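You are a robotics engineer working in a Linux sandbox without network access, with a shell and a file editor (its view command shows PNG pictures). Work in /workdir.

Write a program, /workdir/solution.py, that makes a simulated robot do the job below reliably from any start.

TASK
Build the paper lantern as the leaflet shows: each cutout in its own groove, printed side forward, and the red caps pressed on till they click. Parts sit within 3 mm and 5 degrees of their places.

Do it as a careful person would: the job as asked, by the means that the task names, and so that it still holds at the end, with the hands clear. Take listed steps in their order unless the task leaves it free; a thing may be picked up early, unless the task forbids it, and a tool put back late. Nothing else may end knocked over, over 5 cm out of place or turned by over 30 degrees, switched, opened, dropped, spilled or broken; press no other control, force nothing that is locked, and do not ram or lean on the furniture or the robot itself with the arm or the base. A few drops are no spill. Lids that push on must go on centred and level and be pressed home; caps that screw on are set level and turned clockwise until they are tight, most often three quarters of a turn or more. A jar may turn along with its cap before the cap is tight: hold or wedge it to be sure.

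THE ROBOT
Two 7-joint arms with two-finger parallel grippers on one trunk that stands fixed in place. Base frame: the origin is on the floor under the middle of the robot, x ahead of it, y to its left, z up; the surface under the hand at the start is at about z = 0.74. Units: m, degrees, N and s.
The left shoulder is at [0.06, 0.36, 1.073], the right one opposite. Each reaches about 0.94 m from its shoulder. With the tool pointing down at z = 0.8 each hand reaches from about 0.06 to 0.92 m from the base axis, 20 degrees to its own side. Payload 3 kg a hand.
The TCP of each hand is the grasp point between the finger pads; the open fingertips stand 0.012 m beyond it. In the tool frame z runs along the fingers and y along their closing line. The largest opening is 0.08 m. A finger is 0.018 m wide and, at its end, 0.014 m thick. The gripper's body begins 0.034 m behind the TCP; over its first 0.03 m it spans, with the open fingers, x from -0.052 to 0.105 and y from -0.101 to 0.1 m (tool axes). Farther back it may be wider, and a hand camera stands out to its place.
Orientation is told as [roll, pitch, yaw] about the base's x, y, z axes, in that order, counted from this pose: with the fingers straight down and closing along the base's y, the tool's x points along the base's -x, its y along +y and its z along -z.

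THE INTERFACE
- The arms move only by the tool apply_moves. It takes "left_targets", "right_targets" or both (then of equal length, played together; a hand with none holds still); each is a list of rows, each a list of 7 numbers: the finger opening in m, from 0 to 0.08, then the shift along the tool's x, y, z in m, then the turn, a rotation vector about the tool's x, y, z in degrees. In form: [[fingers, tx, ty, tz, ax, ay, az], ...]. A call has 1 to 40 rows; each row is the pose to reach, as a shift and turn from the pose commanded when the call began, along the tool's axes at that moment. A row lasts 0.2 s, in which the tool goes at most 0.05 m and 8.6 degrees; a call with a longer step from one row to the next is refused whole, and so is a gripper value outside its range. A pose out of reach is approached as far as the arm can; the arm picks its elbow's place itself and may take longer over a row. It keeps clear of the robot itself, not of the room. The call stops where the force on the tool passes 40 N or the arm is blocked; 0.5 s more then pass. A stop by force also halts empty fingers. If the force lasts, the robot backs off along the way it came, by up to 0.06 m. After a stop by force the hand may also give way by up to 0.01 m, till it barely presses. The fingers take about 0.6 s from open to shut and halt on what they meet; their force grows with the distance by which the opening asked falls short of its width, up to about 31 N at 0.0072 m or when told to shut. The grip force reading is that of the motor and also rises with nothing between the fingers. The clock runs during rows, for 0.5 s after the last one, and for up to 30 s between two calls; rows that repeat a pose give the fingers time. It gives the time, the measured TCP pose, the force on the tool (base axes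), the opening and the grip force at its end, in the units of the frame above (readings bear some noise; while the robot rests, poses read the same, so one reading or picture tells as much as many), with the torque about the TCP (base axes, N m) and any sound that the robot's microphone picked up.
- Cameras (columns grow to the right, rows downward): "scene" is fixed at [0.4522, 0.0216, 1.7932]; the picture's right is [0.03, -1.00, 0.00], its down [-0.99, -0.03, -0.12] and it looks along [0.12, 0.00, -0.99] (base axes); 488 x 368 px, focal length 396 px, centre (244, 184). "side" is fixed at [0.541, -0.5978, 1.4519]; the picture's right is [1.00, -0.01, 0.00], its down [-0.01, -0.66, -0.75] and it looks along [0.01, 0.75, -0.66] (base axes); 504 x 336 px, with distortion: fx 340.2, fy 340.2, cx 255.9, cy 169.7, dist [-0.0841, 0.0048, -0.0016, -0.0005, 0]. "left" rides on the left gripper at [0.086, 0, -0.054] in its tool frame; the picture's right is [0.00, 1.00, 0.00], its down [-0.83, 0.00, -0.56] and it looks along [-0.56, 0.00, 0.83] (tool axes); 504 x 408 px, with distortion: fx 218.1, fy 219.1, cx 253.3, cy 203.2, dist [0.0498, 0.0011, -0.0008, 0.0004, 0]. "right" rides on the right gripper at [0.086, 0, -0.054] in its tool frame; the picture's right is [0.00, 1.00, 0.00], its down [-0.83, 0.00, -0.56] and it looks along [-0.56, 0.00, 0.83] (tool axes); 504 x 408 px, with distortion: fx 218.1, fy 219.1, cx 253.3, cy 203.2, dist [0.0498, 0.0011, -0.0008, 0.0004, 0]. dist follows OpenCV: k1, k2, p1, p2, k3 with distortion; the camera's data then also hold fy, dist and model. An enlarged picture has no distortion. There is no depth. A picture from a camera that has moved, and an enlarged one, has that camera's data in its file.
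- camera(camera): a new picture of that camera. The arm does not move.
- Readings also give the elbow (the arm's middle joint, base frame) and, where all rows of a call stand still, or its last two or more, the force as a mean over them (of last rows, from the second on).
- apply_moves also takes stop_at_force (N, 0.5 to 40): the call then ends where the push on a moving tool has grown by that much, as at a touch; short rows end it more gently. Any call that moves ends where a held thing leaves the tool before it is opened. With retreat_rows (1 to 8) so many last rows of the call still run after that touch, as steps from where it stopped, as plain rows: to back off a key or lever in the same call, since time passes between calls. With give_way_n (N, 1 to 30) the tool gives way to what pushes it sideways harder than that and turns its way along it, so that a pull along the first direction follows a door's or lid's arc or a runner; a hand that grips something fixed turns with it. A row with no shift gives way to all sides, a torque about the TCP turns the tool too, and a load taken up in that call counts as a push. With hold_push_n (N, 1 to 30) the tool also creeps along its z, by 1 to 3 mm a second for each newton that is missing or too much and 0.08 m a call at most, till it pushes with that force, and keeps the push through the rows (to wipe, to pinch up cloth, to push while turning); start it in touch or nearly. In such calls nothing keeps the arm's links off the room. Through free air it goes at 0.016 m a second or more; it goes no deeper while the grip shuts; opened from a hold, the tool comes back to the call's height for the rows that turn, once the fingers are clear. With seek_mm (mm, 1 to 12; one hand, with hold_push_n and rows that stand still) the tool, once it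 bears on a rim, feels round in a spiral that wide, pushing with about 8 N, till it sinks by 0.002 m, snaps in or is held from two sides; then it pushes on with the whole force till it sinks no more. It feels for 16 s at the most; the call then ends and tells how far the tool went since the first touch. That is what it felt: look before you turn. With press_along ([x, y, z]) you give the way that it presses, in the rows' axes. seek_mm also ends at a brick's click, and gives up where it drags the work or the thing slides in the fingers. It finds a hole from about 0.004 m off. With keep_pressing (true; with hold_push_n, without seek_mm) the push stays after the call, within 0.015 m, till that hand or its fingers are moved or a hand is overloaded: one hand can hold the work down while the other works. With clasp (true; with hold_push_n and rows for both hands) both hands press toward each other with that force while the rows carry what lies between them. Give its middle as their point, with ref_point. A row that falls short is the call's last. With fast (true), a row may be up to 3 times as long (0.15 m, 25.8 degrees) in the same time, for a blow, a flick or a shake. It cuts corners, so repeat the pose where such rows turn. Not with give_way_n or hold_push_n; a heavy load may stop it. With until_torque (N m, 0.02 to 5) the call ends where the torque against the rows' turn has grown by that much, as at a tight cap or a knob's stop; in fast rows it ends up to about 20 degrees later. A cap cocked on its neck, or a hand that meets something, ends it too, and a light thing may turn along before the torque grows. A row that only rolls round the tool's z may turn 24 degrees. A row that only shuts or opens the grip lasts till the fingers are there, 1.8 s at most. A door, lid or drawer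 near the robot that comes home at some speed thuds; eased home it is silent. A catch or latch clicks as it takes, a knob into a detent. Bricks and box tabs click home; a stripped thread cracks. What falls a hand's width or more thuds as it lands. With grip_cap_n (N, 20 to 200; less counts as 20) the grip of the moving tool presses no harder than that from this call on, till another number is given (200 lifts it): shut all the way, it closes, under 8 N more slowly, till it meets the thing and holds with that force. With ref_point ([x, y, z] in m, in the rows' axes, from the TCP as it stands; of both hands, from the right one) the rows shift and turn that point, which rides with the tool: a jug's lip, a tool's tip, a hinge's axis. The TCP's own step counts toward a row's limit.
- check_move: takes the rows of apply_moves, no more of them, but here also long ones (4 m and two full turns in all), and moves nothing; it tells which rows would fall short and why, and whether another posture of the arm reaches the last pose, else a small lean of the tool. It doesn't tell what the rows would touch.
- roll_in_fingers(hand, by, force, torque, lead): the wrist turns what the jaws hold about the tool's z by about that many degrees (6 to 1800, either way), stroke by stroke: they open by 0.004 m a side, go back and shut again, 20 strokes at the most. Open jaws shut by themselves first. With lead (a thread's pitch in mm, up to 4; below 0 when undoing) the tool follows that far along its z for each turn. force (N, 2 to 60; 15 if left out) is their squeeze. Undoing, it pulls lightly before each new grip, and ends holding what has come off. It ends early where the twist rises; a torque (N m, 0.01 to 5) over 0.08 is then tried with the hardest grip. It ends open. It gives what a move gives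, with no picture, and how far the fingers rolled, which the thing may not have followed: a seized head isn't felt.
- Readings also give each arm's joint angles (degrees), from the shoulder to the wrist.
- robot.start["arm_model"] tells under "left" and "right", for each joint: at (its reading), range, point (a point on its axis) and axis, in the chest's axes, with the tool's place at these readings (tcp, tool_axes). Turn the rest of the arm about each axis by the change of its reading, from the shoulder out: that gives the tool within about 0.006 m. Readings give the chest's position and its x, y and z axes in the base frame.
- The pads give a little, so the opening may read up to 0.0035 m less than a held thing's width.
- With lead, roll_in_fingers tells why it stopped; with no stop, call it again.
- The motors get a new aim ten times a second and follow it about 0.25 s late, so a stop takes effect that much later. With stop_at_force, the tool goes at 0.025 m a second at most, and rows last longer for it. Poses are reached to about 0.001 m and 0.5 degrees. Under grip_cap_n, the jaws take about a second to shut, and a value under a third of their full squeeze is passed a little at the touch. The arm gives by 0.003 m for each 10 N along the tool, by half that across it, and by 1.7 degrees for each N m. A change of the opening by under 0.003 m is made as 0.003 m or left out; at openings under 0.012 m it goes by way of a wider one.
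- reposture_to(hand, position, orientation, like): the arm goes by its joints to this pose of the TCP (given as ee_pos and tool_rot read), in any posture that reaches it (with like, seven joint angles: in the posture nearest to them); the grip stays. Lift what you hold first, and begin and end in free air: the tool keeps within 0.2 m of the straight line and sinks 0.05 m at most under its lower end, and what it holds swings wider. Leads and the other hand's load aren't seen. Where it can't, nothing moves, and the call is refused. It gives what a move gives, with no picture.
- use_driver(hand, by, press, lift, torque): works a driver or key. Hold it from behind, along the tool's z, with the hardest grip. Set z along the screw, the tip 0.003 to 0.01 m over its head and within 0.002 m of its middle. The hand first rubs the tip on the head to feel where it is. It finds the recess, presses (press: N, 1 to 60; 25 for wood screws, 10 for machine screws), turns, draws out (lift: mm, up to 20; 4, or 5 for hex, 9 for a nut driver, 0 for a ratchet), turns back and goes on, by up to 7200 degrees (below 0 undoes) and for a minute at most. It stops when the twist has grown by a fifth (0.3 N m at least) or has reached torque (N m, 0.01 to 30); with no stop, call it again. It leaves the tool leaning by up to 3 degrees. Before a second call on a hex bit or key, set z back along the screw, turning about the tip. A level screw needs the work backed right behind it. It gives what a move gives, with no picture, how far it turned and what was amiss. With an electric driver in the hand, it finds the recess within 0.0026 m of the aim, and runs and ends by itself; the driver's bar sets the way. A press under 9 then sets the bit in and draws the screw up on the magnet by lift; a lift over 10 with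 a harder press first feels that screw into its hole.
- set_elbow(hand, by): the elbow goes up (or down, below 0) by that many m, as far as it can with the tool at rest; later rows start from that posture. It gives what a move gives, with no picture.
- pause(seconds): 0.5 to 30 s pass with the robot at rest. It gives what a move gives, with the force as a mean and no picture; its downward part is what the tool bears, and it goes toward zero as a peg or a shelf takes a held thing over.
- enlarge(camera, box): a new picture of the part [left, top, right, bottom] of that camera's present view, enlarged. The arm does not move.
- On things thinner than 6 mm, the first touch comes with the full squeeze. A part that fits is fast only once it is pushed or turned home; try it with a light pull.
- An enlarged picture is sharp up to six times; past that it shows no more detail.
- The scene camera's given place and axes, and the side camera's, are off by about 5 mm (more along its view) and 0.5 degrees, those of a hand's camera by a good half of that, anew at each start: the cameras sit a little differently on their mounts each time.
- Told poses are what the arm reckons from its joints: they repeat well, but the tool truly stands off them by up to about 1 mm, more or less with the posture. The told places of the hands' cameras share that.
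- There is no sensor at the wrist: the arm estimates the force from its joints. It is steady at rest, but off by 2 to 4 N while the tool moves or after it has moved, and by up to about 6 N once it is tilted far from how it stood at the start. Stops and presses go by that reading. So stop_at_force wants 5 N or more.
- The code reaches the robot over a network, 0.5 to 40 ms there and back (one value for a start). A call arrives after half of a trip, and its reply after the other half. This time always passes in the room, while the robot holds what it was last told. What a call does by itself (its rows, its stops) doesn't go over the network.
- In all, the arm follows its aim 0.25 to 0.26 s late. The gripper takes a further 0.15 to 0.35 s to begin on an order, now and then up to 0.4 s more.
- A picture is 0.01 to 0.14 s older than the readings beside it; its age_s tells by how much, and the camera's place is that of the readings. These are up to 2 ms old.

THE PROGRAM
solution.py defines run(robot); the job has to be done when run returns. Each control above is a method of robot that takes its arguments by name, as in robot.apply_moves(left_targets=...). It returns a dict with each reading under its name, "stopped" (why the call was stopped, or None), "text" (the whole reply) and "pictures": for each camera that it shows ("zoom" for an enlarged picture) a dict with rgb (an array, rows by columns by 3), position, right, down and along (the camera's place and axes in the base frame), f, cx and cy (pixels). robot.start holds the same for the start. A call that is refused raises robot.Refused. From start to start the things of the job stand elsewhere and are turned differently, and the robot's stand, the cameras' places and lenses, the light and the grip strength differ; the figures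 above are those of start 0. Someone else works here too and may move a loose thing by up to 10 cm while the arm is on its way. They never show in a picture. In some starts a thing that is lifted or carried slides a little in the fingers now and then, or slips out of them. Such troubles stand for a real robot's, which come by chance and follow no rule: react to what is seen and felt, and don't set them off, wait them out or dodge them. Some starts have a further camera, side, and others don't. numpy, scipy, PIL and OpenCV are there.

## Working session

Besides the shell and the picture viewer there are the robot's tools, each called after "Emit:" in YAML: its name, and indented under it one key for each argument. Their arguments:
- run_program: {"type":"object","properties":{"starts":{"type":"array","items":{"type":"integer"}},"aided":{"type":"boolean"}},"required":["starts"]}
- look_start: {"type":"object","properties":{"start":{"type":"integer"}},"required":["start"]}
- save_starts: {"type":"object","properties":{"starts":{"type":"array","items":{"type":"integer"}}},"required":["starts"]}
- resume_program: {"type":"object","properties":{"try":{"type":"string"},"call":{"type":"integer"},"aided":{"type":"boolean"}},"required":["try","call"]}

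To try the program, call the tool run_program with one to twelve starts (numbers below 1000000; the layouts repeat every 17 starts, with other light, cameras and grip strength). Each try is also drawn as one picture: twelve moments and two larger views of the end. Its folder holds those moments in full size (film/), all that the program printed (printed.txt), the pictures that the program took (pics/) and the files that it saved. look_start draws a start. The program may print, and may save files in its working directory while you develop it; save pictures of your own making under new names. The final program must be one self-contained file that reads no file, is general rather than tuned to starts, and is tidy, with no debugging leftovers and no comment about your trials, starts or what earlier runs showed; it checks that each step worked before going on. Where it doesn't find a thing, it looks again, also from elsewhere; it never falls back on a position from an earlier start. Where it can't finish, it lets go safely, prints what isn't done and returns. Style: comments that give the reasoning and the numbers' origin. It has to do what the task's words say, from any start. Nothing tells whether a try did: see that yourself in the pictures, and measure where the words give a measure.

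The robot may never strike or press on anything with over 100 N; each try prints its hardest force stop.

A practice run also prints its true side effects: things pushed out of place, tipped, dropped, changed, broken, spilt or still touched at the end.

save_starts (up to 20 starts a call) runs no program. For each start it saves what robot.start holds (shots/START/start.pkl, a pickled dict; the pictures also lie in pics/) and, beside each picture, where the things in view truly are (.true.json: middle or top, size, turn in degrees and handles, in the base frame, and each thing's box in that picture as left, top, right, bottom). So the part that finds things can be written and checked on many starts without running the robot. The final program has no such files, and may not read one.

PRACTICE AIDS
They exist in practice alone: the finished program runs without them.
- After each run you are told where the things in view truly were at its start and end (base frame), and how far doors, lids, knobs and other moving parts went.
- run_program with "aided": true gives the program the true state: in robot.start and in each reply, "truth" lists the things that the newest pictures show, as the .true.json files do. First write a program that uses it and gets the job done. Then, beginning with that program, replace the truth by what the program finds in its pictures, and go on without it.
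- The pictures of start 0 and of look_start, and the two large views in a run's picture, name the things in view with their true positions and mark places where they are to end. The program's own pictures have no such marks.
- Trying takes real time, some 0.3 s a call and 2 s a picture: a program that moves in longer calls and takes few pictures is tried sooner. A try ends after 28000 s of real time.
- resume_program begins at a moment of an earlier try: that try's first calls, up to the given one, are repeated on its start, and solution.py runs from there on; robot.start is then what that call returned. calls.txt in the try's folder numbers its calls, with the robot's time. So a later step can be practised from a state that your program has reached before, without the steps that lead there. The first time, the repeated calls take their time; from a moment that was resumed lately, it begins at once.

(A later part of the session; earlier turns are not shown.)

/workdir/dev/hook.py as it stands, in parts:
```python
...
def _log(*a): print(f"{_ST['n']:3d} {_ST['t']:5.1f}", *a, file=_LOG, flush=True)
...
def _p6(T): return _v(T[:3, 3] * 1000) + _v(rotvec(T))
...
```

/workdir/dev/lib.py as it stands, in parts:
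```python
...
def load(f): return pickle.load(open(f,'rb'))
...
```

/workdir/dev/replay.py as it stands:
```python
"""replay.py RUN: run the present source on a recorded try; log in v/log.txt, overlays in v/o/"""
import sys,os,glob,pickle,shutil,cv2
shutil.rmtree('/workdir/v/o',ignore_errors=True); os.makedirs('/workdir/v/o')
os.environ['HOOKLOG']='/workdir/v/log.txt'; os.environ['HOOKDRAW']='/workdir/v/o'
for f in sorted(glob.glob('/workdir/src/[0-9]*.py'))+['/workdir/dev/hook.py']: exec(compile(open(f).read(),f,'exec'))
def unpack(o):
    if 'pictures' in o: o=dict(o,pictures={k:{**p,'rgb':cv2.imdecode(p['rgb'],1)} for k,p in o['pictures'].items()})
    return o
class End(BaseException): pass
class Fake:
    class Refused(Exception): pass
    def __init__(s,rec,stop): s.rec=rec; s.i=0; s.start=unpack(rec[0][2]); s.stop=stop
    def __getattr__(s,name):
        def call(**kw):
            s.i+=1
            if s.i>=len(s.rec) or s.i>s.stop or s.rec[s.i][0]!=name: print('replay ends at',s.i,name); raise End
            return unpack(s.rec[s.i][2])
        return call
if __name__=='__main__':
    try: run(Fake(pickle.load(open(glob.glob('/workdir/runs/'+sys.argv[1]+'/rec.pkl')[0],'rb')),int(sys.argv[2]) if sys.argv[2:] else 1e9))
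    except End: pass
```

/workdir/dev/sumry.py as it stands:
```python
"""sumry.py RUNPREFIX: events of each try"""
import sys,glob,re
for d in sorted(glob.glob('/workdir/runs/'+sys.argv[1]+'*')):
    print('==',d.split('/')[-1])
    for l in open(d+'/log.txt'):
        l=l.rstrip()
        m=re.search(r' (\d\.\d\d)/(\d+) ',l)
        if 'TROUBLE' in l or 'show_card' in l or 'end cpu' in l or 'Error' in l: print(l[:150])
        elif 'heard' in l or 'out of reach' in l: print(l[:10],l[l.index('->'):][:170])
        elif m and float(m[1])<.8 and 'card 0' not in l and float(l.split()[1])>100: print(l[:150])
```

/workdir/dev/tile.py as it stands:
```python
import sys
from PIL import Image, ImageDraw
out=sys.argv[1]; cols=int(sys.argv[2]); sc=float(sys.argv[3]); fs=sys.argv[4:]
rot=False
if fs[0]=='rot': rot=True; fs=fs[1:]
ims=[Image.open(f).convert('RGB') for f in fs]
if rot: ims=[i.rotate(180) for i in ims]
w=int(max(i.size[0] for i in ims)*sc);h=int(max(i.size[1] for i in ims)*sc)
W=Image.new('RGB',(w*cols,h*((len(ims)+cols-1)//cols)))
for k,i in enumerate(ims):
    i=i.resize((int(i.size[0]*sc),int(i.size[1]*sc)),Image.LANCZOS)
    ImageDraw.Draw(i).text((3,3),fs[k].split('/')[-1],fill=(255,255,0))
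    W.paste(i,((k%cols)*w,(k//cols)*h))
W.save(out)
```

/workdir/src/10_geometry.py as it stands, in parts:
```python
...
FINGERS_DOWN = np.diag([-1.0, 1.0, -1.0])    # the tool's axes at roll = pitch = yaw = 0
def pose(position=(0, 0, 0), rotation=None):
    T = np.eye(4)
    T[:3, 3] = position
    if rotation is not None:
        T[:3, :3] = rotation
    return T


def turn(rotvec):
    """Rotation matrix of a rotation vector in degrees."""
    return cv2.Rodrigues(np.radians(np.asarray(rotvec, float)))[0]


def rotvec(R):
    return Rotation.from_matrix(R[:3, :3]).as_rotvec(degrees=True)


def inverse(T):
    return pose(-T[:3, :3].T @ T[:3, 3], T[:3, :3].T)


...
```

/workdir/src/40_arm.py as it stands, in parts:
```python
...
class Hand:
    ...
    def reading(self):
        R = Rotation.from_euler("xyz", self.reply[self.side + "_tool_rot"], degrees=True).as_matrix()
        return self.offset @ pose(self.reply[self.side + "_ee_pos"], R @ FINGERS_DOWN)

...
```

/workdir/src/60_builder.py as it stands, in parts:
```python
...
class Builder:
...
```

Emit:
run_program:
  starts: [0,1]

```text
start 0: the program ran to its end; ended at 482 s after 321 calls; force stops 0; side effects: none; picture: runs/014_start0/film.png
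truly, at the start (base frame, m): lantern frame middle [0.642, 0.12, 0.815], turned -90.0 degrees; gate cutout middle [0.735, -0.1, 0.806], turned -90.0 degrees; fir cutout middle [0.695, 0.34, 0.806], turned -90.0 degrees; village cutout middle [0.775, -0.1, 0.806], turned -90.0 degrees; forest cutout middle [0.775, 0.34, 0.806], turned -90.0 degrees; mountain cutout middle [0.695, -0.1, 0.806], turned -90.0 degrees; star cutout middle [0.737, 0.34, 0.806], turned -90.0 degrees; diffuser sheet middle [0.815, 0.34, 0.806], turned -90.0 degrees; roof frame middle [0.534, 0.344, 0.763], turned 159.0 degrees; battery tealight middle [0.537, -0.193, 0.767], turned -117.0 degrees; battery tealight middle [0.6, -0.16, 0.767], turned 60.0 degrees; pin cap middle [0.549, -0.063, 0.758], turned -24.0 degrees; pin cap middle [0.699, -0.225, 0.758], turned 92.0 degrees; card stand middle [0.735, -0.1, 0.764], turned -90.0 degrees; project board middle [0.69, 0.12, 0.744], turned -90.0 degrees; card stand middle [0.755, 0.34, 0.764], turned -90.0 degrees
truly, at the end (base frame, m): lantern frame middle [0.642, 0.12, 0.815], turned -90.0 degrees; gate cutout middle [0.568, 0.121, 0.814], turned -90.0 degrees; fir cutout middle [0.584, 0.12, 0.814], turned -90.0 degrees; village cutout middle [0.598, 0.119, 0.814], turned -90.0 degrees; forest cutout middle [0.614, 0.119, 0.814], turned -90.0 degrees; mountain cutout middle [0.628, 0.12, 0.814], turned -90.0 degrees; star cutout middle [0.644, 0.12, 0.814], turned -90.0 degrees; diffuser sheet middle [0.659, 0.121, 0.814], turned -90.0 degrees; roof frame middle [0.613, 0.12, 0.882], turned -90.0 degrees; battery tealight middle [0.702, 0.077, 0.781], turned -97.0 degrees; battery tealight middle [0.702, 0.161, 0.781], turned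 20.0 degrees; pin cap middle [0.613, 0.203, 0.883], turned -23.0 degrees; pin cap middle [0.613, 0.037, 0.883], turned 109.0 degrees; napkin middle [0.393, -0.619, 0.761], its own corners [[0.403, -0.575, 0.74], [0.446, -0.665, 0.747], [0.327, -0.732, 0.74], [0.28, -0.566, 0.74]], 35% lying open

start 1: the program ran to its end; ended at 568 s after 372 calls; force stops 0; side effects: none; picture: runs/014_start1/film.png
truly, at the start (base frame, m): lantern frame middle [0.595, 0.012, 0.815], turned -17.0 degrees; gate cutout middle [0.73, -0.2, 0.806], turned -90.0 degrees; fir cutout middle [0.691, 0.24, 0.806], turned -90.0 degrees; village cutout middle [0.77, -0.2, 0.806], turned -90.0 degrees; forest cutout middle [0.771, 0.24, 0.806], turned -90.0 degrees; mountain cutout middle [0.69, -0.2, 0.806], turned -90.0 degrees; star cutout middle [0.733, 0.24, 0.806], turned -90.0 degrees; diffuser sheet middle [0.811, 0.239, 0.806], turned -90.0 degrees; roof frame middle [0.543, 0.32, 0.763], turned -88.0 degrees; battery tealight middle [0.532, -0.236, 0.767], turned -143.0 degrees; battery tealight middle [0.527, -0.322, 0.767], turned 3.0 degrees; pin cap middle [0.6, -0.265, 0.758], turned -164.0 degrees; pin cap middle [0.648, -0.261, 0.758], turned -103.0 degrees; card stand middle [0.751, 0.24, 0.764], turned -90.0 degrees; card stand middle [0.73, -0.2, 0.764], turned -90.0 degrees; project board middle [0.685, 0.02, 0.744], turned -90.0 degrees
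truly, at the end (base frame, m): lantern frame middle [0.595, 0.012, 0.815], turned -17.0 degrees; gate cutout middle [0.574, -0.059, 0.814], turned -17.0 degrees; fir cutout middle [0.578, -0.044, 0.814], turned -17.0 degrees; village cutout middle [0.582, -0.03, 0.814], turned -17.0 degrees; forest cutout middle [0.587, -0.015, 0.814], turned -17.0 degrees; mountain cutout middle [0.592, -0.001, 0.814], turned -17.0 degrees; star cutout middle [0.595, 0.013, 0.814], turned -17.0 degrees; diffuser sheet middle [0.599, 0.028, 0.814], turned -17.0 degrees; roof frame middle [0.587, -0.015, 0.882], turned 163.0 degrees; battery tealight middle [0.653, 0.057, 0.781], turned -100.0 degrees; battery tealight middle [0.573, 0.082, 0.781], turned 56.0 degrees; pin cap middle [0.507, 0.009, 0.883], turned -122.0 degrees; pin cap middle [0.666, -0.04, 0.883], turned -60.0 degrees
Trying again, since the star caught 82 mm short of its seat.
Trying again, since the roof slipped out of the fingers.
```

```bash
cd /workdir; python dev/sumry.py 014
```

```text
== 014_start0
103 167.9   fit [103] corners 0.50/6 moved [0.1 -0.0 -0.1][-0.0 0.1 -0.0] at [-14.9 0.0 101.1] 0.0 tilt 0.0
103 167.9 show_card left
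176 262.2   fit [176] corners 0.50/6 moved [-0.5 0.0 -0.3][0.0 -0.1 -0.0] at [-14.4 0.0 101.1] -180.0 tilt 0.2
176 262.2 show_card left
268 404.5   fit [268] roof 0.74/345 moved [0.2 -0.1 -0.2][-0.2 -0.0 0.0] at [0.2 -0.1 -0.2] 0.0 tilt 179.8
268 404.5   fit [268] roof 0.74/345 moved [0.0 -0.0 -0.0][-0.0 -0.0 0.0] at [0.2 -0.1 -0.2] 0.0 tilt 179.8
288 434.1   fit [287, 288] frame 0.75/233 moved [0.3 -0.4 0.0][-0.4 -0.3 -0.0] at [614.1 119.9 747.7] -90.0 tilt 0.3
291 436.3   fit [290, 291] frame 0.73/135 moved [-0.1 0.4 -0.7][0.1 0.0 0.1] at [614.5 120.1 747.0] -89.9 tilt 0.2
294 441.4  -> [613.2 38.5 885.0] F [-8.3 -9.1 24.8] w 17.1 g 31 heard: snap
297 444.6   fit [297] frame 0.38/13 moved [0.3 -0.1 -0.0][0.1 0.2 0.1] at [615.8 120.3 747.0] -90.7 tilt 0.0
313 469.7   fit [312, 313] frame 0.70/181 moved [0.1 0.6 -0.2][0.1 0.2 0.2] at [614.1 119.7 747.1] -90.0 tilt 0.2
316 474.6  -> [613.9 202.7 888.4] F [-5.4 3.1 24.2] w 17.1 g 31 heard: snap
321 481.8 end cpu 28
== 014_start1
105 177.1   fit [105] corners 0.50/6 moved [-0.0 -0.0 -0.0][-0.0 0.0 -0.0] at [-14.2 0.0 101.3] 0.0 tilt 0.3
105 177.1 show_card left
150 235.4 TROUBLE the star caught 82 mm short of its seat
154 237.4   fit [154] corners 0.00/6 moved [-0.0 -0.0 -0.0][0.0 -0.0 -0.0] at [-15.4 -0.0 101.0] -180.0 tilt 0.1
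154 237.4 show_card left
295 452.9 TROUBLE the roof slipped out of the fingers
346 532.6  -> [665.7 -39.1 885.2] F [-4.3 -6.4 24.7] w 17.2 g 41 heard: snap
349 535.7   fit [349] frame 0.79/43 moved [-0.3 -0.3 0.3][-0.1 0.2 -0.0] at [586.1 -16.2 747.8] -17.0 tilt 0.0
364 555.5   fit [364] cap 0.79/33 moved [1.6 0.0 -0.3][-0.2 0.1 -0.0] at [1.6 0.0 -0.3] -0.0 tilt 179.8
367 560.5  -> [507.1 9.6 888.1] F [-5.5 -7.1 22.2] w 16.6 g 41 heard: snap
372 568.2 end cpu 29
```

```bash
cd /workdir; awk '$1>284' runs/014_start0/log.txt | cut -c1-200; awk '$1>101 && $1<114' runs/014_start0/log.txt | grep fit| cut -c1-160; ls -l --time-style=full-iso runs/014*/{solution.py,rec.pkl}
```

```text
285 431.7     apply r 7 [0.0 -0.8 0.5 -164.6]  -> [698.8 -224.7 927.1] F [-1.2 -1.3 -1.7] w 17.1 g 31 
285 431.7 set_in right 
286 434.1     apply r 9 [0.0 -183.5 206.1 1.6]  -> [612.0 37.5 927.1] F [-0.2 -2.0 -1.2] w 17.1 g 31 
288 434.1   fit [287, 288] frame 0.75/233 moved [0.3 -0.4 0.0][-0.4 -0.3 -0.0] at [614.1 119.9 747.7] -90.0 tilt 0.3
288 434.1   fit [288] cap 1.00/28 moved [0.2 -0.0 0.2][0.1 0.3 -0.0] at [0.2 -0.0 0.2] -0.0 tilt 179.7
289 436.3     apply r 3 [0.0 -1.1 -1.0 24.2] {'stop_at_force': 8.0} -> [613.0 37.8 902.3] F [0.2 -1.8 -0.1] w 17.1 g 31 
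291 436.3   fit [290, 291] frame 0.73/135 moved [-0.1 0.4 -0.7][0.1 0.0 0.1] at [614.5 120.1 747.0] -89.9 tilt 0.2
291 436.3   fit [291] cap 1.00/35 moved [-0.1 -0.1 0.3][-0.1 0.5 -0.0] at [-0.1 -0.1 0.3] -0.0 tilt 179.5
292 437.7     apply r 2 [0.0 -0.2 0.1 0.9]  -> [613.0 38.0 901.6] F [0.3 -2.1 -0.9] w 17.1 g 31 
293 439.0     apply r 4 [0.0 0.1 0.0 16.1] {'stop_at_force': 25} -> [613.1 37.9 888.7] F [-3.1 -3.5 6.9] w 17.1 g 30 
294 441.4     apply r 9 [0.0 0.0 0.0 0.0] {'hold_push_n': 25} -> [613.2 38.5 885.0] F [-8.3 -9.1 24.8] w 17.1 g 31 heard: snap
295 443.3     apply r 1 [27.0 0.0 0.0 0.0]  -> [613.2 38.5 885.1] F [-0.7 -2.5 0.1] w 27.0 g 0 
296 444.6     apply r 4 [27.0 -0.0 -0.1 -40.0]  -> [613.1 38.0 912.2] F [-0.9 -1.5 -1.8] w 27.0 g 0 
297 444.6   fit [297] frame 0.38/13 moved [0.3 -0.1 -0.0][0.1 0.2 0.1] at [615.8 120.3 747.0] -90.7 tilt 0.0
297 444.6   fit [297] cap 1.00/76 moved [0.2 0.4 0.0][0.1 0.2 0.0] at [614.7 36.9 873.2] 20.1 tilt 0.4
297 444.6 plan cap left cost 4.6 grasp [0.0 0.0 15.4] lean 6 seat [-83.0 0.0 125.9] 20 cpu 0.4
297 444.6 take 
298 446.0     apply r 1 [27.0 -0.0 -0.0 -11.7]  -> [612.8 37.9 923.0] F [0.5 -2.7 -1.6] w 27.0 g 0 
299 449.7     apply r 16 [27.0 469.6 206.9 -180.3]  -> [326.6 -387.6 1103.6] F [0.3 -1.2 -0.4] w 27.0 g 0 
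300 453.5     apply l 16 [30.0 -220.5 -453.3 177.8]  -> [550.4 -63.5 925.7] F [1.4 1.6 -1.2] w 29.9 g 0 
301 453.5   fit [301] cap 1.00/56 moved [0.1 -0.3 -0.0][-0.2 -0.1 0.0] at [550.1 -63.4 748.3] -0.0 tilt 0.2
302 459.4     apply l 6 [30.0 -12.7 -0.6 121.2] {'stop_at_force': 8.0} -> [550.4 -63.0 803.7] F [1.3 1.1 1.0] w 29.9 g 0 
303 459.4   fit [301, 303] cap 1.00/137 moved [-0.1 -0.5 -0.3][0.0 0.0 -0.0] at [550.0 -63.4 747.9] -0.0 tilt 0.1
304 460.2     apply l 1 [30.0 -1.8 -0.6 15.3]  -> [549.4 -63.3 788.9] F [2.5 1.2 -0.1] w 29.9 g 0 
305 462.1     apply l 3 [30.0 -2.6 -0.1 24.9] {'stop_at_force': 8.0} -> [549.3 -63.6 763.0] F [0.0 2.3 1.0] w 29.9 g 0 
306 463.3     apply l 1 [0.0 0.0 0.0 0.0]  -> [549.3 -63.6 763.0] F [0.2 2.4 1.0] w 17.4 g 31 
307 465.2     apply l 7 [0.0 17.2 0.4 -162.8]  -> [549.4 -63.6 926.1] F [1.5 0.6 -1.6] w 17.4 g 31 
307 465.2 set_in left 
308 467.6     apply l 9 [0.0 227.6 152.1 24.3]  -> [615.0 203.6 926.7] F [1.6 2.1 -2.8] w 17.1 g 31 
310 467.6   fit [309, 310] frame 0.84/248 moved [-1.2 -1.0 0.3][0.2 0.2 -0.7] at [614.5 119.8 747.3] -89.8 tilt 0.1
310 467.6   fit [310] cap 0.85/27 moved [-0.1 0.0 0.7][-0.1 0.5 -0.0] at [-0.1 0.0 0.7] -0.0 tilt 179.5
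311 469.7     apply l 3 [0.0 -2.9 -1.4 23.3] {'stop_at_force': 8.0} -> [614.2 203.0 903.8] F [0.5 1.9 -1.3] w 17.1 g 31 
313 469.7   fit [312, 313] frame 0.70/181 moved [0.1 0.6 -0.2][0.1 0.2 0.2] at [614.1 119.7 747.1] -90.0 tilt 0.2
313 469.7   fit [313] cap 1.00/31 moved [0.0 -0.0 0.6][-0.2 0.5 0.0] at [0.0 -0.0 0.6] 0.0 tilt 179.4
314 470.9     apply l 2 [0.0 -0.4 -0.5 1.4]  -> [613.7 202.5 901.8] F [0.8 2.2 -2.2] w 17.1 g 31 
315 472.2     apply l 4 [0.0 -1.5 0.0 16.0] {'stop_at_force': 25} -> [614.3 202.4 889.4] F [0.1 2.6 8.0] w 17.1 g 31 
316 474.6     apply l 9 [0.0 0.0 0.0 0.0] {'hold_push_n': 25} -> [613.9 202.7 888.4] F [-5.4 3.1 24.2] w 17.1 g 31 heard: snap
317 476.5     apply l 1 [27.0 0.0 0.0 0.0]  -> [613.8 202.7 888.5] F [2.0 1.1 -0.5] w 27.0 g 0 
318 477.9     apply l 4 [27.0 3.9 0.0 -39.8]  -> [612.8 203.5 916.3] F [2.1 1.2 -3.1] w 27.0 g 0 
319 477.9   fit [319] frame 1.00/13 moved [0.1 -0.1 0.0][-0.1 -0.1 0.0] at [613.5 120.1 747.1] -90.4 tilt 0.0
319 477.9   fit [319] cap 1.00/70 moved [0.1 -0.3 -0.4][0.4 -0.1 -0.0] at [614.1 202.7 872.7] -0.4 tilt 0.5
320 478.8     apply l 1 [27.0 0.9 -0.0 -8.8]  -> [613.5 203.5 925.0] F [1.6 1.5 -2.8] w 27.0 g 0 
321 481.8     apply l 12 [27.0 287.3 -204.2 -149.6]  -> [329.8 389.1 1102.9] F [1.5 0.4 0.2] w 27.0 g 0 
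321 481.8 end cpu 28
103 167.9   fit [102, 103] frame 0.96/901 moved [0.0 0.2 -0.5][0.2 -0.0 -0.0] at [614.2 119.5 747.2] -89.9 tilt 0.2
103 167.9   fit [103] corners 0.50/6 moved [0.1 -0.0 -0.1][-0.0 0.1 -0.0] at [-14.9 0.0 101.1] 0.0 tilt 0.0
106 175.5   fit [106] diffuser 0.84/166 moved [0.3 -0.2 0.1][0.1 0.0 0.0] at [421.0 59.1 1076.7] -179.8 tilt 178.2
110 182.8   fit [109, 110] frame 0.96/926 moved [0.1 0.1 -0.0][-0.0 0.0 0.0] at [614.3 119.4 747.2] -89.9 tilt 0.2
110 182.8   fit [110] corners 1.00/6 moved [-0.2 -0.0 -0.3][0.0 0.2 0.0] at [-12.2 0.0 104.5] -0.0 tilt 1.8
113 185.6   fit [112, 113] frame 0.95/924 moved [-0.3 0.2 0.1][0.0 -0.0 -0.0] at [614.0 119.7 747.3] -89.9 tilt 0.2
113 185.6   fit [113] corners 1.00/6 moved [-0.3 -0.0 -0.3][0.0 0.2 0.0] at [-12.2 0.0 104.5] -0.0 tilt 1.8
-rw-r--r-- 1 agent agent 39589191 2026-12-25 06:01:39.511624212 +0000 runs/014_start0/rec.pkl
-rw-r--r-- 1 agent agent    80090 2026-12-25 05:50:54.751697917 +0000 runs/014_start0/solution.py
-rw-r--r-- 1 agent agent 38899781 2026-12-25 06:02:51.019627630 +0000 runs/014_start1/rec.pkl
-rw-r--r-- 1 agent agent    80090 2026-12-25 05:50:55.141127447 +0000 runs/014_start1/solution.py
```

View /workdir/runs/014_start1/film.png

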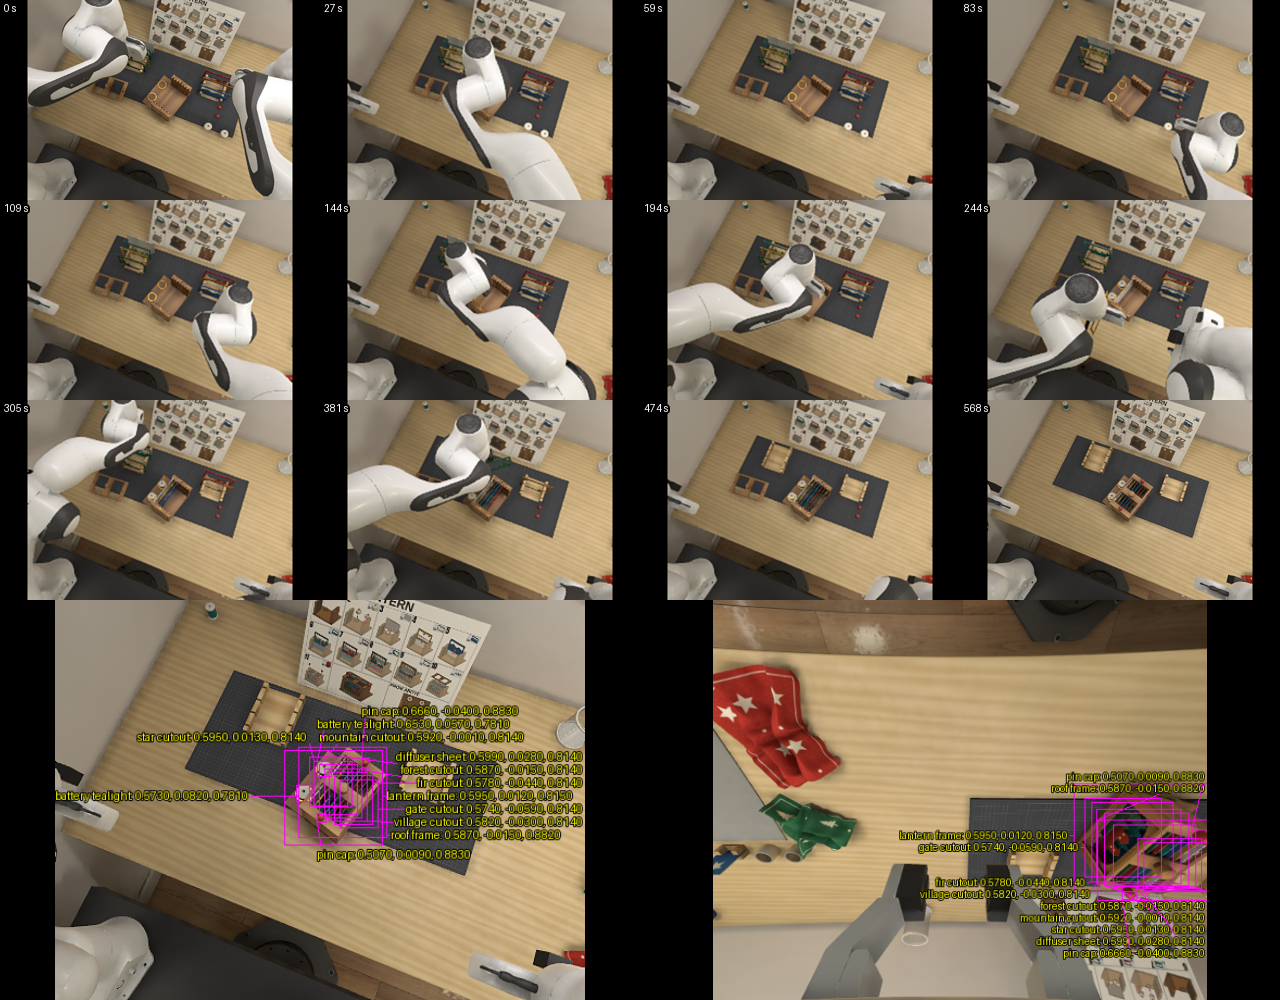

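```bash
cd /workdir; python - <<'E'
import pickle
rec=pickle.load(open('runs/014_start0/rec.pkl','rb'))
for i in (293,294,295,296):
    o=rec[i][2]; print(i,{k:v for k,v in o.items() if not k.startswith(('left','right','chest','text','pictures'))}, o['right_ee_pos'],o['right_force'])
    print([l for l in o['text'].splitlines() if not l.startswith(('left','right','chest','time'))])
E
awk '$1>129 && $1<152' runs/014_start1/log.txt | cut -c1-170;  awk '$1>288 && $1<306' runs/014_start1/log.txt | cut -c1-190
```

```text
293 {'stopped': None, 'time_s': 439.0} [0.6131, 0.0379, 0.8887] [-3.1, -3.5, 6.9]
[]
294 {'stopped': None, 'time_s': 441.4, 'heard': 'snap'} [0.6132, 0.0385, 0.885] [-8.3, -9.1, 24.8]
['heard: snap']
295 {'stopped': None, 'time_s': 443.3} [0.6132, 0.0385, 0.8851] [-0.7, -2.5, 0.1]
[]
296 {'stopped': None, 'time_s': 444.6} [0.6131, 0.038, 0.9122] [-0.9, -1.5, -1.8]
[]
130 216.8     apply l 12 [0.0 -238.0 -151.1 2.0]  -> [582.5 15.3 1012.2] F [-1.0 1.0 0.8] w 1.3 g 41 
132 216.8   fit [131, 132] frame 0.93/889 moved [-0.1 0.2 -0.2][0.1 -0.0 -0.0] at [586.8 -15.4 747.3] -17.1 tilt 0.1
132 216.8   fit [132] corners 1.00/6 moved [-0.0 -0.0 -0.1][0.0 -0.1 -0.0] at [-15.4 -0.0 101.1] -180.0 tilt 0.1
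133 219.6     apply l 3 [0.0 1.5 1.1 38.8] {'stop_at_force': 8.0} -> [581.8 17.0 973.5] F [-0.9 0.4 -0.1] w 1.3 g 41 
135 219.6   fit [134, 135] frame 0.92/838 moved [0.0 0.2 -0.0][-0.0 -0.0 -0.0] at [586.8 -15.3 747.3] -17.1 tilt 0.1
135 219.6   fit [135] corners 1.00/6 moved [0.0 -0.0 -0.1][0.0 -0.1 -0.0] at [-15.4 -0.0 101.1] -180.0 tilt 0.2
136 220.9     apply l 2 [0.0 0.4 -0.0 1.2]  -> [580.7 17.1 972.7] F [-1.6 0.6 -0.2] w 1.3 g 41 
137 222.1     apply l 19 [0.0 -0.3 0.0 93.5] {'stop_at_force': 8.0} -> [581.2 16.9 966.6] F [-1.7 0.9 -1.2] w 1.3 g 42 stopped in row 4 (left hand): touch
138 222.9     apply l 1 [0.0 -0.1 0.3 -5.7]  -> [580.9 16.8 973.0] F [-0.7 0.7 -0.9] w 1.3 g 42 
139 223.8     apply l 2 [0.0 -0.9 -0.0 -0.0]  -> [581.9 17.5 972.8] F [-1.0 0.7 -0.3] w 1.3 g 41 
140 225.1     apply l 19 [0.0 -0.3 0.0 93.5] {'stop_at_force': 8.0} -> [581.6 17.3 964.9] F [-1.4 0.8 0.3] w 1.3 g 41 stopped in row 4 (left hand): touch
141 225.9     apply l 1 [0.0 -0.8 -0.2 -7.4]  -> [582.0 17.0 973.1] F [-0.7 0.3 0.1] w 1.3 g 41 
142 226.8     apply l 2 [0.0 1.8 0.0 0.0]  -> [581.0 17.1 973.1] F [-1.4 0.4 0.2] w 1.3 g 40 
143 228.2     apply l 19 [0.0 -0.3 0.0 93.5] {'stop_at_force': 8.0} -> [581.2 16.7 964.3] F [-1.4 1.6 0.5] w 1.3 g 41 stopped in row 4 (left hand): touch
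144 228.9     apply l 1 [0.0 0.8 0.5 -8.0]  -> [580.6 18.2 972.6] F [-1.7 0.9 -0.8] w 1.3 g 41 
145 229.9     apply l 2 [0.0 -2.7 -0.0 -0.0]  -> [582.4 17.4 972.6] F [-2.7 1.9 -0.6] w 1.3 g 41 
146 231.3     apply l 19 [0.0 -0.3 0.0 93.5] {'stop_at_force': 8.0} -> [583.0 17.0 963.0] F [-1.4 0.7 1.0] w 1.3 g 42 stopped in row 4 (left hand): touch
147 232.0     apply l 1 [0.0 -0.2 -0.4 -9.3]  -> [582.9 17.2 972.6] F [-1.9 0.5 -1.2] w 1.3 g 41 
148 232.9     apply l 2 [0.0 3.6 0.0 0.0]  -> [579.5 17.7 972.6] F [-1.2 0.7 -0.2] w 1.3 g 40 
149 234.4     apply l 19 [0.0 -0.3 0.0 93.5] {'stop_at_force': 8.0} -> [579.2 17.7 961.3] F [-0.9 0.6 -0.3] w 1.3 g 41 stopped in row 5 (left hand): touch
150 235.4     apply l 2 [0.0 -0.5 0.2 -11.0]  -> [579.5 17.8 973.1] F [-1.7 2.4 -1.4] w 1.3 g 41 
150 235.4 TROUBLE the star caught 82 mm short of its seat
150 235.4 set_in left 
151 236.3     apply l 2 [0.0 0.1 0.0 -40.7]  -> [579.5 18.2 1013.8] F [-0.7 1.2 -1.3] w 1.3 g 41 
289 441.2   fit [289] roof 0.85/515 moved [0.3 0.0 0.3][-0.1 -0.1 -0.0] at [543.4 320.7 746.2] 92.4 tilt 0.1
290 446.9     apply l 5 [42.0 0.4 1.5 115.1] {'stop_at_force': 8.0} -> [544.3 320.8 807.9] F [-1.7 2.1 1.0] w 42.1 g 0 
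291 446.9   fit [289, 291] roof 0.86/890 moved [0.0 -0.2 -0.2][0.0 0.0 0.0] at [543.1 320.7 746.0] 92.4 tilt 0.1
292 447.9     apply l 1 [42.0 0.4 -1.0 15.6]  -> [544.0 319.3 792.3] F [-1.7 0.5 0.2] w 42.1 g 0 
293 449.8     apply l 3 [42.0 0.0 0.0 25.0] {'stop_at_force': 8.0} -> [543.6 319.3 767.6] F [-1.3 1.3 1.5] w 42.1 g 0 
294 450.9     apply l 1 [0.0 0.0 0.0 0.0]  -> [543.6 319.3 767.7] F [-1.9 1.3 3.0] w 24.7 g 41 
295 452.9     apply l 7 [0.0 -0.1 -0.3 -166.5]  -> [543.9 319.5 933.9] F [-2.7 1.3 -0.7] w 0.0 g 32 stopped in row 7 (left hand): the held thing left the tool
295 452.9 TROUBLE the roof slipped out of the fingers
295 452.9 find_again roof
295 452.9 survey
296 455.5     apply l 10 [0.0 209.1 78.8 -170.1]  -> [331.4 388.4 1103.1] F [-1.6 0.1 0.7] w 0.0 g 32 
297 458.4     apply r 11 [14.0 -316.5 59.9 -10.2]  -> [645.3 -329.1 1113.8] F [1.0 -1.9 -2.0] w 14.3 g 0 
299 461.4     apply r 11 [14.0 299.0 -61.1 100.6]  -> [330.0 -391.2 1103.1] F [0.6 -1.4 -0.5] w 14.3 g 0 
300 464.0     apply l 10 [0.0 -316.5 -30.1 -10.2]  -> [647.6 358.1 1113.5] F [-2.9 -0.1 -0.4] w 0.0 g 32 
302 466.6     apply l 10 [0.0 300.6 30.2 101.8]  -> [330.3 388.5 1103.9] F [-0.8 1.1 0.1] w 0.0 g 32 
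303 469.9     apply r 14 [14.0 -286.5 339.9 -10.2]  -> [615.4 -50.3 1113.0] F [2.1 -2.7 -1.5] w 14.3 g 0 
304 469.9 examine roof
305 473.9     apply r 14 [14.0 270.4 -339.4 93.0]  -> [330.5 -390.6 1103.6] F [0.5 -1.7 -0.8] w 14.3 g 0 
```

```bash
cd /workdir; cat >> dev/hook.py <<'E'
_play = Hand.play
def _pl(self, poses, **o):
    r = _play(self, poses, **o)
    b = _ST.get('b')
    if self.held and b and _ST.get('seat') is not None:
        A = inverse(b.frame.T @ _ST['seat']) @ self.reading() @ self.held.T; A = pose(rotation=_ST['seat'][:3, :3]) @ A @ pose(rotation=_ST['seat'][:3, :3].T)
        if np.linalg.norm(A[:2, 3]) < .01: _log('      off seat', _p6(A))
    return r
Hand.play = _pl
_above = Builder.above
def _ab(self, part, seat, *a):
    _ST['b'], _ST['seat'] = self.bench, seat; return _above(self, part, seat, *a)
Builder.above = _ab
E
python dev/replay.py 014_start1 >/dev/null; grep "off seat\|plan" v/log.txt | cut -c1-100 | awk '$1>100 && $1<260' | head -60
```

```text
103 177.1       off seat [1.3 -0.8 152.3][-0.4 0.4 0.1]
110 189.6       off seat [0.1 0.2 149.9][0.1 -0.3 0.4]
113 192.4       off seat [0.4 0.1 111.6][-0.0 -0.3 -0.1]
116 193.7       off seat [-0.6 0.3 109.4][0.1 0.4 -0.1]
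117 198.2       off seat [-0.8 0.4 12.6][0.1 0.4 -0.1]
120 200.7 plan star left cost 3.1 grasp [-15.0 -2.1 101.0] lean 1 seat [0.0 30.0 14.0] 0 cpu 0.1
130 216.8       off seat [1.4 -0.3 149.5][0.1 -0.2 -0.2]
133 219.6       off seat [0.9 0.2 111.1][-0.0 -0.3 0.3]
136 220.9       off seat [-1.4 -0.2 110.2][-0.0 0.4 0.4]
137 222.1       off seat [-1.0 -0.3 104.0][-0.0 0.5 0.3]
138 222.9       off seat [-0.4 -0.0 110.6][0.3 -0.0 -0.2]
139 223.8       off seat [0.4 0.9 110.4][0.3 -0.0 -0.2]
140 225.1       off seat [-0.0 0.6 102.4][0.3 0.1 -0.2]
141 225.9       off seat [1.1 -0.2 110.8][-0.1 -0.3 -0.2]
142 226.8       off seat [0.2 -0.4 110.8][-0.1 -0.3 -0.2]
143 228.2       off seat [0.3 -0.8 101.9][-0.1 -0.2 -0.2]
144 228.9       off seat [-1.2 0.1 110.1][-0.4 0.1 0.3]
145 229.9       off seat [0.7 -0.1 110.1][-0.4 0.1 0.3]
146 231.3       off seat [1.2 -0.4 100.5][-0.4 0.2 0.3]
147 232.0       off seat [1.4 1.1 110.2][0.3 -0.0 0.3]
148 232.9       off seat [-2.0 0.6 110.2][0.3 -0.0 0.3]
149 234.4       off seat [-2.4 0.4 98.8][0.3 0.1 0.3]
150 235.4       off seat [-2.0 0.5 110.7][0.3 -0.0 -0.2]
151 236.3       off seat [-2.2 1.0 151.4][0.3 -0.0 -0.2]
152 237.4       off seat [-0.1 0.5 151.2][0.3 0.1 -0.2]
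159 250.1       off seat [0.5 -0.3 150.6][-0.4 -0.3 -0.0]
162 253.0       off seat [-0.4 -0.0 111.3][0.0 0.3 -0.2]
165 254.3       off seat [0.0 0.4 109.2][0.3 -0.2 -0.0]
166 258.6       off seat [0.5 0.4 17.2][0.3 -0.2 -0.0]
169 261.1 plan mountain right cost 2.6 grasp [15.0 -0.0 101.0] lean 0 seat [0.0 15.0 14.0] 0 cpu 0.0
180 280.9       off seat [1.4 1.4 149.7][0.0 -0.3 -0.5]
183 283.8       off seat [-0.1 -0.6 111.2][-0.2 0.3 0.4]
186 285.1       off seat [0.0 0.9 109.5][0.2 -0.2 -0.1]
187 289.4       off seat [0.6 0.4 16.2][0.2 -0.2 -0.1]
190 291.7 plan forest left cost 1.4 grasp [-15.0 0.0 101.0] lean 0 seat [0.0 0.0 14.0] 0 cpu 0.0
202 313.8       off seat [0.8 -0.4 150.8][-0.0 0.3 -0.1]
205 316.6       off seat [1.3 -0.1 111.1][0.1 -0.3 0.5]
208 317.9       off seat [0.8 0.1 109.9][0.0 -0.3 0.0]
209 322.2       off seat [-0.1 -0.2 16.0][0.0 -0.2 0.0]
212 324.7 plan village right cost 2.6 grasp [15.0 -0.0 101.0] lean 0 seat [0.0 -15.0 14.0] 0 cpu 0.0
223 344.8       off seat [-0.9 -0.4 151.1][0.4 -0.0 0.1]
226 347.7       off seat [0.8 -0.8 110.3][-0.2 -0.4 -0.2]
229 349.1       off seat [0.5 0.1 111.6][-0.1 0.0 0.5]
232 350.4       off seat [-0.8 0.2 109.8][0.2 0.2 -0.0]
233 354.8       off seat [-1.1 0.4 16.2][0.2 0.2 -0.0]
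236 357.0 plan fir left cost 6.5 grasp [45.0 -0.0 102.1] lean 8 seat [0.0 -30.0 14.0] 0 cpu 0.2
249 385.7       off seat [0.2 0.4 151.7][-0.1 -0.4 -0.0]
252 388.6       off seat [0.1 -0.8 111.1][-0.3 0.0 0.1]
255 390.0       off seat [-1.1 0.4 110.9][0.0 0.3 0.1]
258 391.3       off seat [0.1 0.0 109.5][0.3 -0.0 0.2]
259 395.6       off seat [0.5 0.1 16.0][0.3 -0.0 0.2]
```

```bash
cd /workdir; cat > dev/t2.py <<'E'
exec(open('/workdir/dev/lib.py').read())
rec=pickle.load(open('/workdir/runs/014_start0/rec.pkl','rb'))
def rd(o,s): return pose(o[s+'_ee_pos'],Rotation.from_euler('xyz',o[s+'_tool_rot'],degrees=True).as_matrix()@FINGERS_DOWN)
s='left'; C=rd(rec[0][2],s)
for i,(n,kw,o) in enumerate(rec):
    if n=='apply_moves' and s+'_targets' in kw:
        r=kw[s+'_targets'][-1]; C=C@pose(r[1:4],turn(r[4:])); M=rd(o,s)
        if o['stopped']: C=M
        if 92<i<175: print(i,len(kw[s+'_targets']),'cmd %.1f mm %.2f deg'%(np.linalg.norm(r[1:4])*1e3,np.linalg.norm(r[4:])),'err',(M[:3,3]-C[:3,3])*1e3,rotvec(M[:3,:3]@C[:3,:3].T),'S' if o['stopped'] else '')
E
python dev/t2.py
```

```text
93 8 cmd 224.8 mm 20.10 deg err [-0.32  1.09 -0.58] [-0.08  0.13 -0.17] 
95 4 cmd 49.4 mm 0.49 deg err [-0.69  0.63 -0.05] [-0.04  0.14 -0.15] 
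97 1 cmd 15.7 mm 0.05 deg err [-0.6   0.11  0.46] [-0.08  0.14 -0.16] 
98 3 cmd 25.0 mm 0.00 deg err [-0.76  0.58 -0.04] [-0.08  0.14 -0.16] 
99 1 cmd 0.0 mm 0.00 deg err [-0.76  0.68 -0.04] [-0.08  0.14 -0.26] 
100 7 cmd 158.3 mm 0.00 deg err [-0.38  0.16 -0.56] [-0.18  0.24 -0.16] 
101 9 cmd 269.2 mm 1.30 deg err [-0.25  0.53  0.17] [ 0.02  0.14 -0.21] 
104 14 cmd 259.6 mm 89.97 deg err [-0.11  0.61  0.04] [ 0.28 -0.11  0.02] 
108 14 cmd 258.2 mm 89.95 deg err [ 0.03  1.09 -0.05] [-0.23  0.19  0.06] 
111 3 cmd 39.1 mm 0.53 deg err [-0.31  0.3   0.17] [-0.21  0.27  0.26] 
114 2 cmd 1.4 mm 0.28 deg err [-0.94  0.61  0.11] [-0.14 -0.13  0.03] 
115 20 cmd 96.2 mm 0.00 deg err [-1.13  0.87 -0.37] [-0.24 -0.13  0.03] 
116 1 cmd 0.0 mm 0.00 deg err [-1.13  0.87 -0.37] [-0.24 -0.13  0.03] 
117 4 cmd 40.0 mm 0.00 deg err [-0.73  0.6   0.53] [-0.24 -0.13  0.03] 
119 1 cmd 5.2 mm 0.00 deg err [-1.04  0.62 -0.11] [-0.14 -0.03  0.03] 
120 8 cmd 233.2 mm 1.83 deg err [-0.81  0.52  0.45] [-0.22 -0.05 -0.01] 
122 4 cmd 50.1 mm 0.36 deg err [-0.29  0.15  0.13] [-0.18  0.27 -0.17] 
124 1 cmd 14.8 mm 0.37 deg err [-0.78 -0.05  0.66] [-0.18  0.08  0.14] 
125 3 cmd 25.0 mm 0.00 deg err [-1.11  0.67  0.46] [-0.18  0.08  0.14] 
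126 1 cmd 0.0 mm 0.00 deg err [-1.11  0.67  0.56] [-0.18  0.08  0.14] 
127 7 cmd 158.7 mm 0.00 deg err [-1.11  0.35  0.32] [-0.18  0.18  0.14] 
128 8 cmd 237.9 mm 0.29 deg err [-0.33  0.34 -0.23] [-0.12  0.2  -0.1 ] 
131 3 cmd 38.4 mm 0.13 deg err [-0.48  0.53  0.19] [ 0.    0.22 -0.06] 
134 2 cmd 1.4 mm 0.13 deg err [-0.02  0.63  0.51] [ 0.12  0.24 -0.02] 
135 19 cmd 93.6 mm 0.00 deg err [-0.63  0.08 -0.05] [ 0.02  0.34 -0.02] 
136 1 cmd 0.0 mm 0.00 deg err [-0.63 -0.02 -0.15] [ 0.13 -0.16 -0.12] 
137 4 cmd 40.0 mm 0.00 deg err [-0.46  0.3   0.55] [ 0.13 -0.26 -0.02] 
139 1 cmd 5.2 mm 0.00 deg err [-0.38  0.59 -0.26] [ 0.13 -0.16 -0.12] 
140 8 cmd 226.9 mm 0.48 deg err [-0.36  0.68 -0.04] [-0.02 -0.13 -0.03] 
142 4 cmd 50.3 mm 0.08 deg err [-0.78  1.07  0.44] [ 0.   -0.17  0.04] 
144 1 cmd 15.4 mm 0.03 deg err [-0.8   0.85  1.31] [-0.   -0.25  0.06] 
145 3 cmd 25.0 mm 0.00 deg err [-0.52  0.67  0.21] [-0.   -0.15  0.05] 
146 1 cmd 0.0 mm 0.00 deg err [-0.52  0.67  0.31] [-0.   -0.15  0.05] 
147 7 cmd 158.3 mm 0.00 deg err [-0.96  0.74  0.13] [-0.   -0.15  0.05] 
148 8 cmd 229.4 mm 0.11 deg err [-1.04  0.66 -0.2 ] [-0.07 -0.    0.12] 
151 3 cmd 39.1 mm 0.33 deg err [-0.99  0.81  0.2 ] [-0.11 -0.22  0.21] 
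154 2 cmd 1.6 mm 0.19 deg err [-0.62 -0.09 -0.3 ] [-0.14  0.1   0.16] 
155 19 cmd 93.2 mm 0.00 deg err [-0.52  0.73  0.07] [-0.14  0.2   0.26] 
156 1 cmd 0.0 mm 0.00 deg err [-0.52  0.73 -0.13] [-0.14  0.2   0.26] 
157 4 cmd 40.0 mm 0.00 deg err [-1.05  0.73 -0.03] [-0.14  0.2   0.26] 
159 1 cmd 5.1 mm 0.00 deg err [-1.04  0.44 -0.04] [-0.24  0.2   0.26] 
160 9 cmd 266.1 mm 0.29 deg err [-0.61  0.51 -0.79] [-0.02  0.1   0.13] 
162 4 cmd 49.4 mm 0.62 deg err [-1.08  0.42 -0.2 ] [-0.02 -0.06  0.12] 
164 1 cmd 15.6 mm 0.19 deg err [-0.73  0.24 -0.11] [ 0.04 -0.23  0.08] 
165 3 cmd 25.0 mm 0.00 deg err [-0.71  0.15 -0.21] [ 0.04 -0.23  0.08] 
166 1 cmd 0.0 mm 0.00 deg err [-0.81  0.15 -0.31] [ 0.04 -0.23  0.08] 
167 7 cmd 158.2 mm 0.00 deg err [-1.06  1.3  -0.51] [ 0.04 -0.13  0.08] 
168 9 cmd 273.7 mm 0.33 deg err [-1.14  0.57 -0.22] [-0.09  0.03  0.08] 
171 3 cmd 39.3 mm 0.40 deg err [-0.98  0.54 -0.35] [-0.13 -0.08  0.11] 
174 3 cmd 1.1 mm 0.38 deg err [-0.41  0.51  0.27] [ 0.23 -0.19  0.16] 
```

```bash
cd /workdir; python dev/replay.py 014_start0 >/dev/null; python dev/tile.py v/t.png 3 0.55 v/o/268.jpg v/o/287.jpg v/o/288.jpg v/o/290.jpg v/o/291.jpg v/o/297.jpg
```

```text
(no output)
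```

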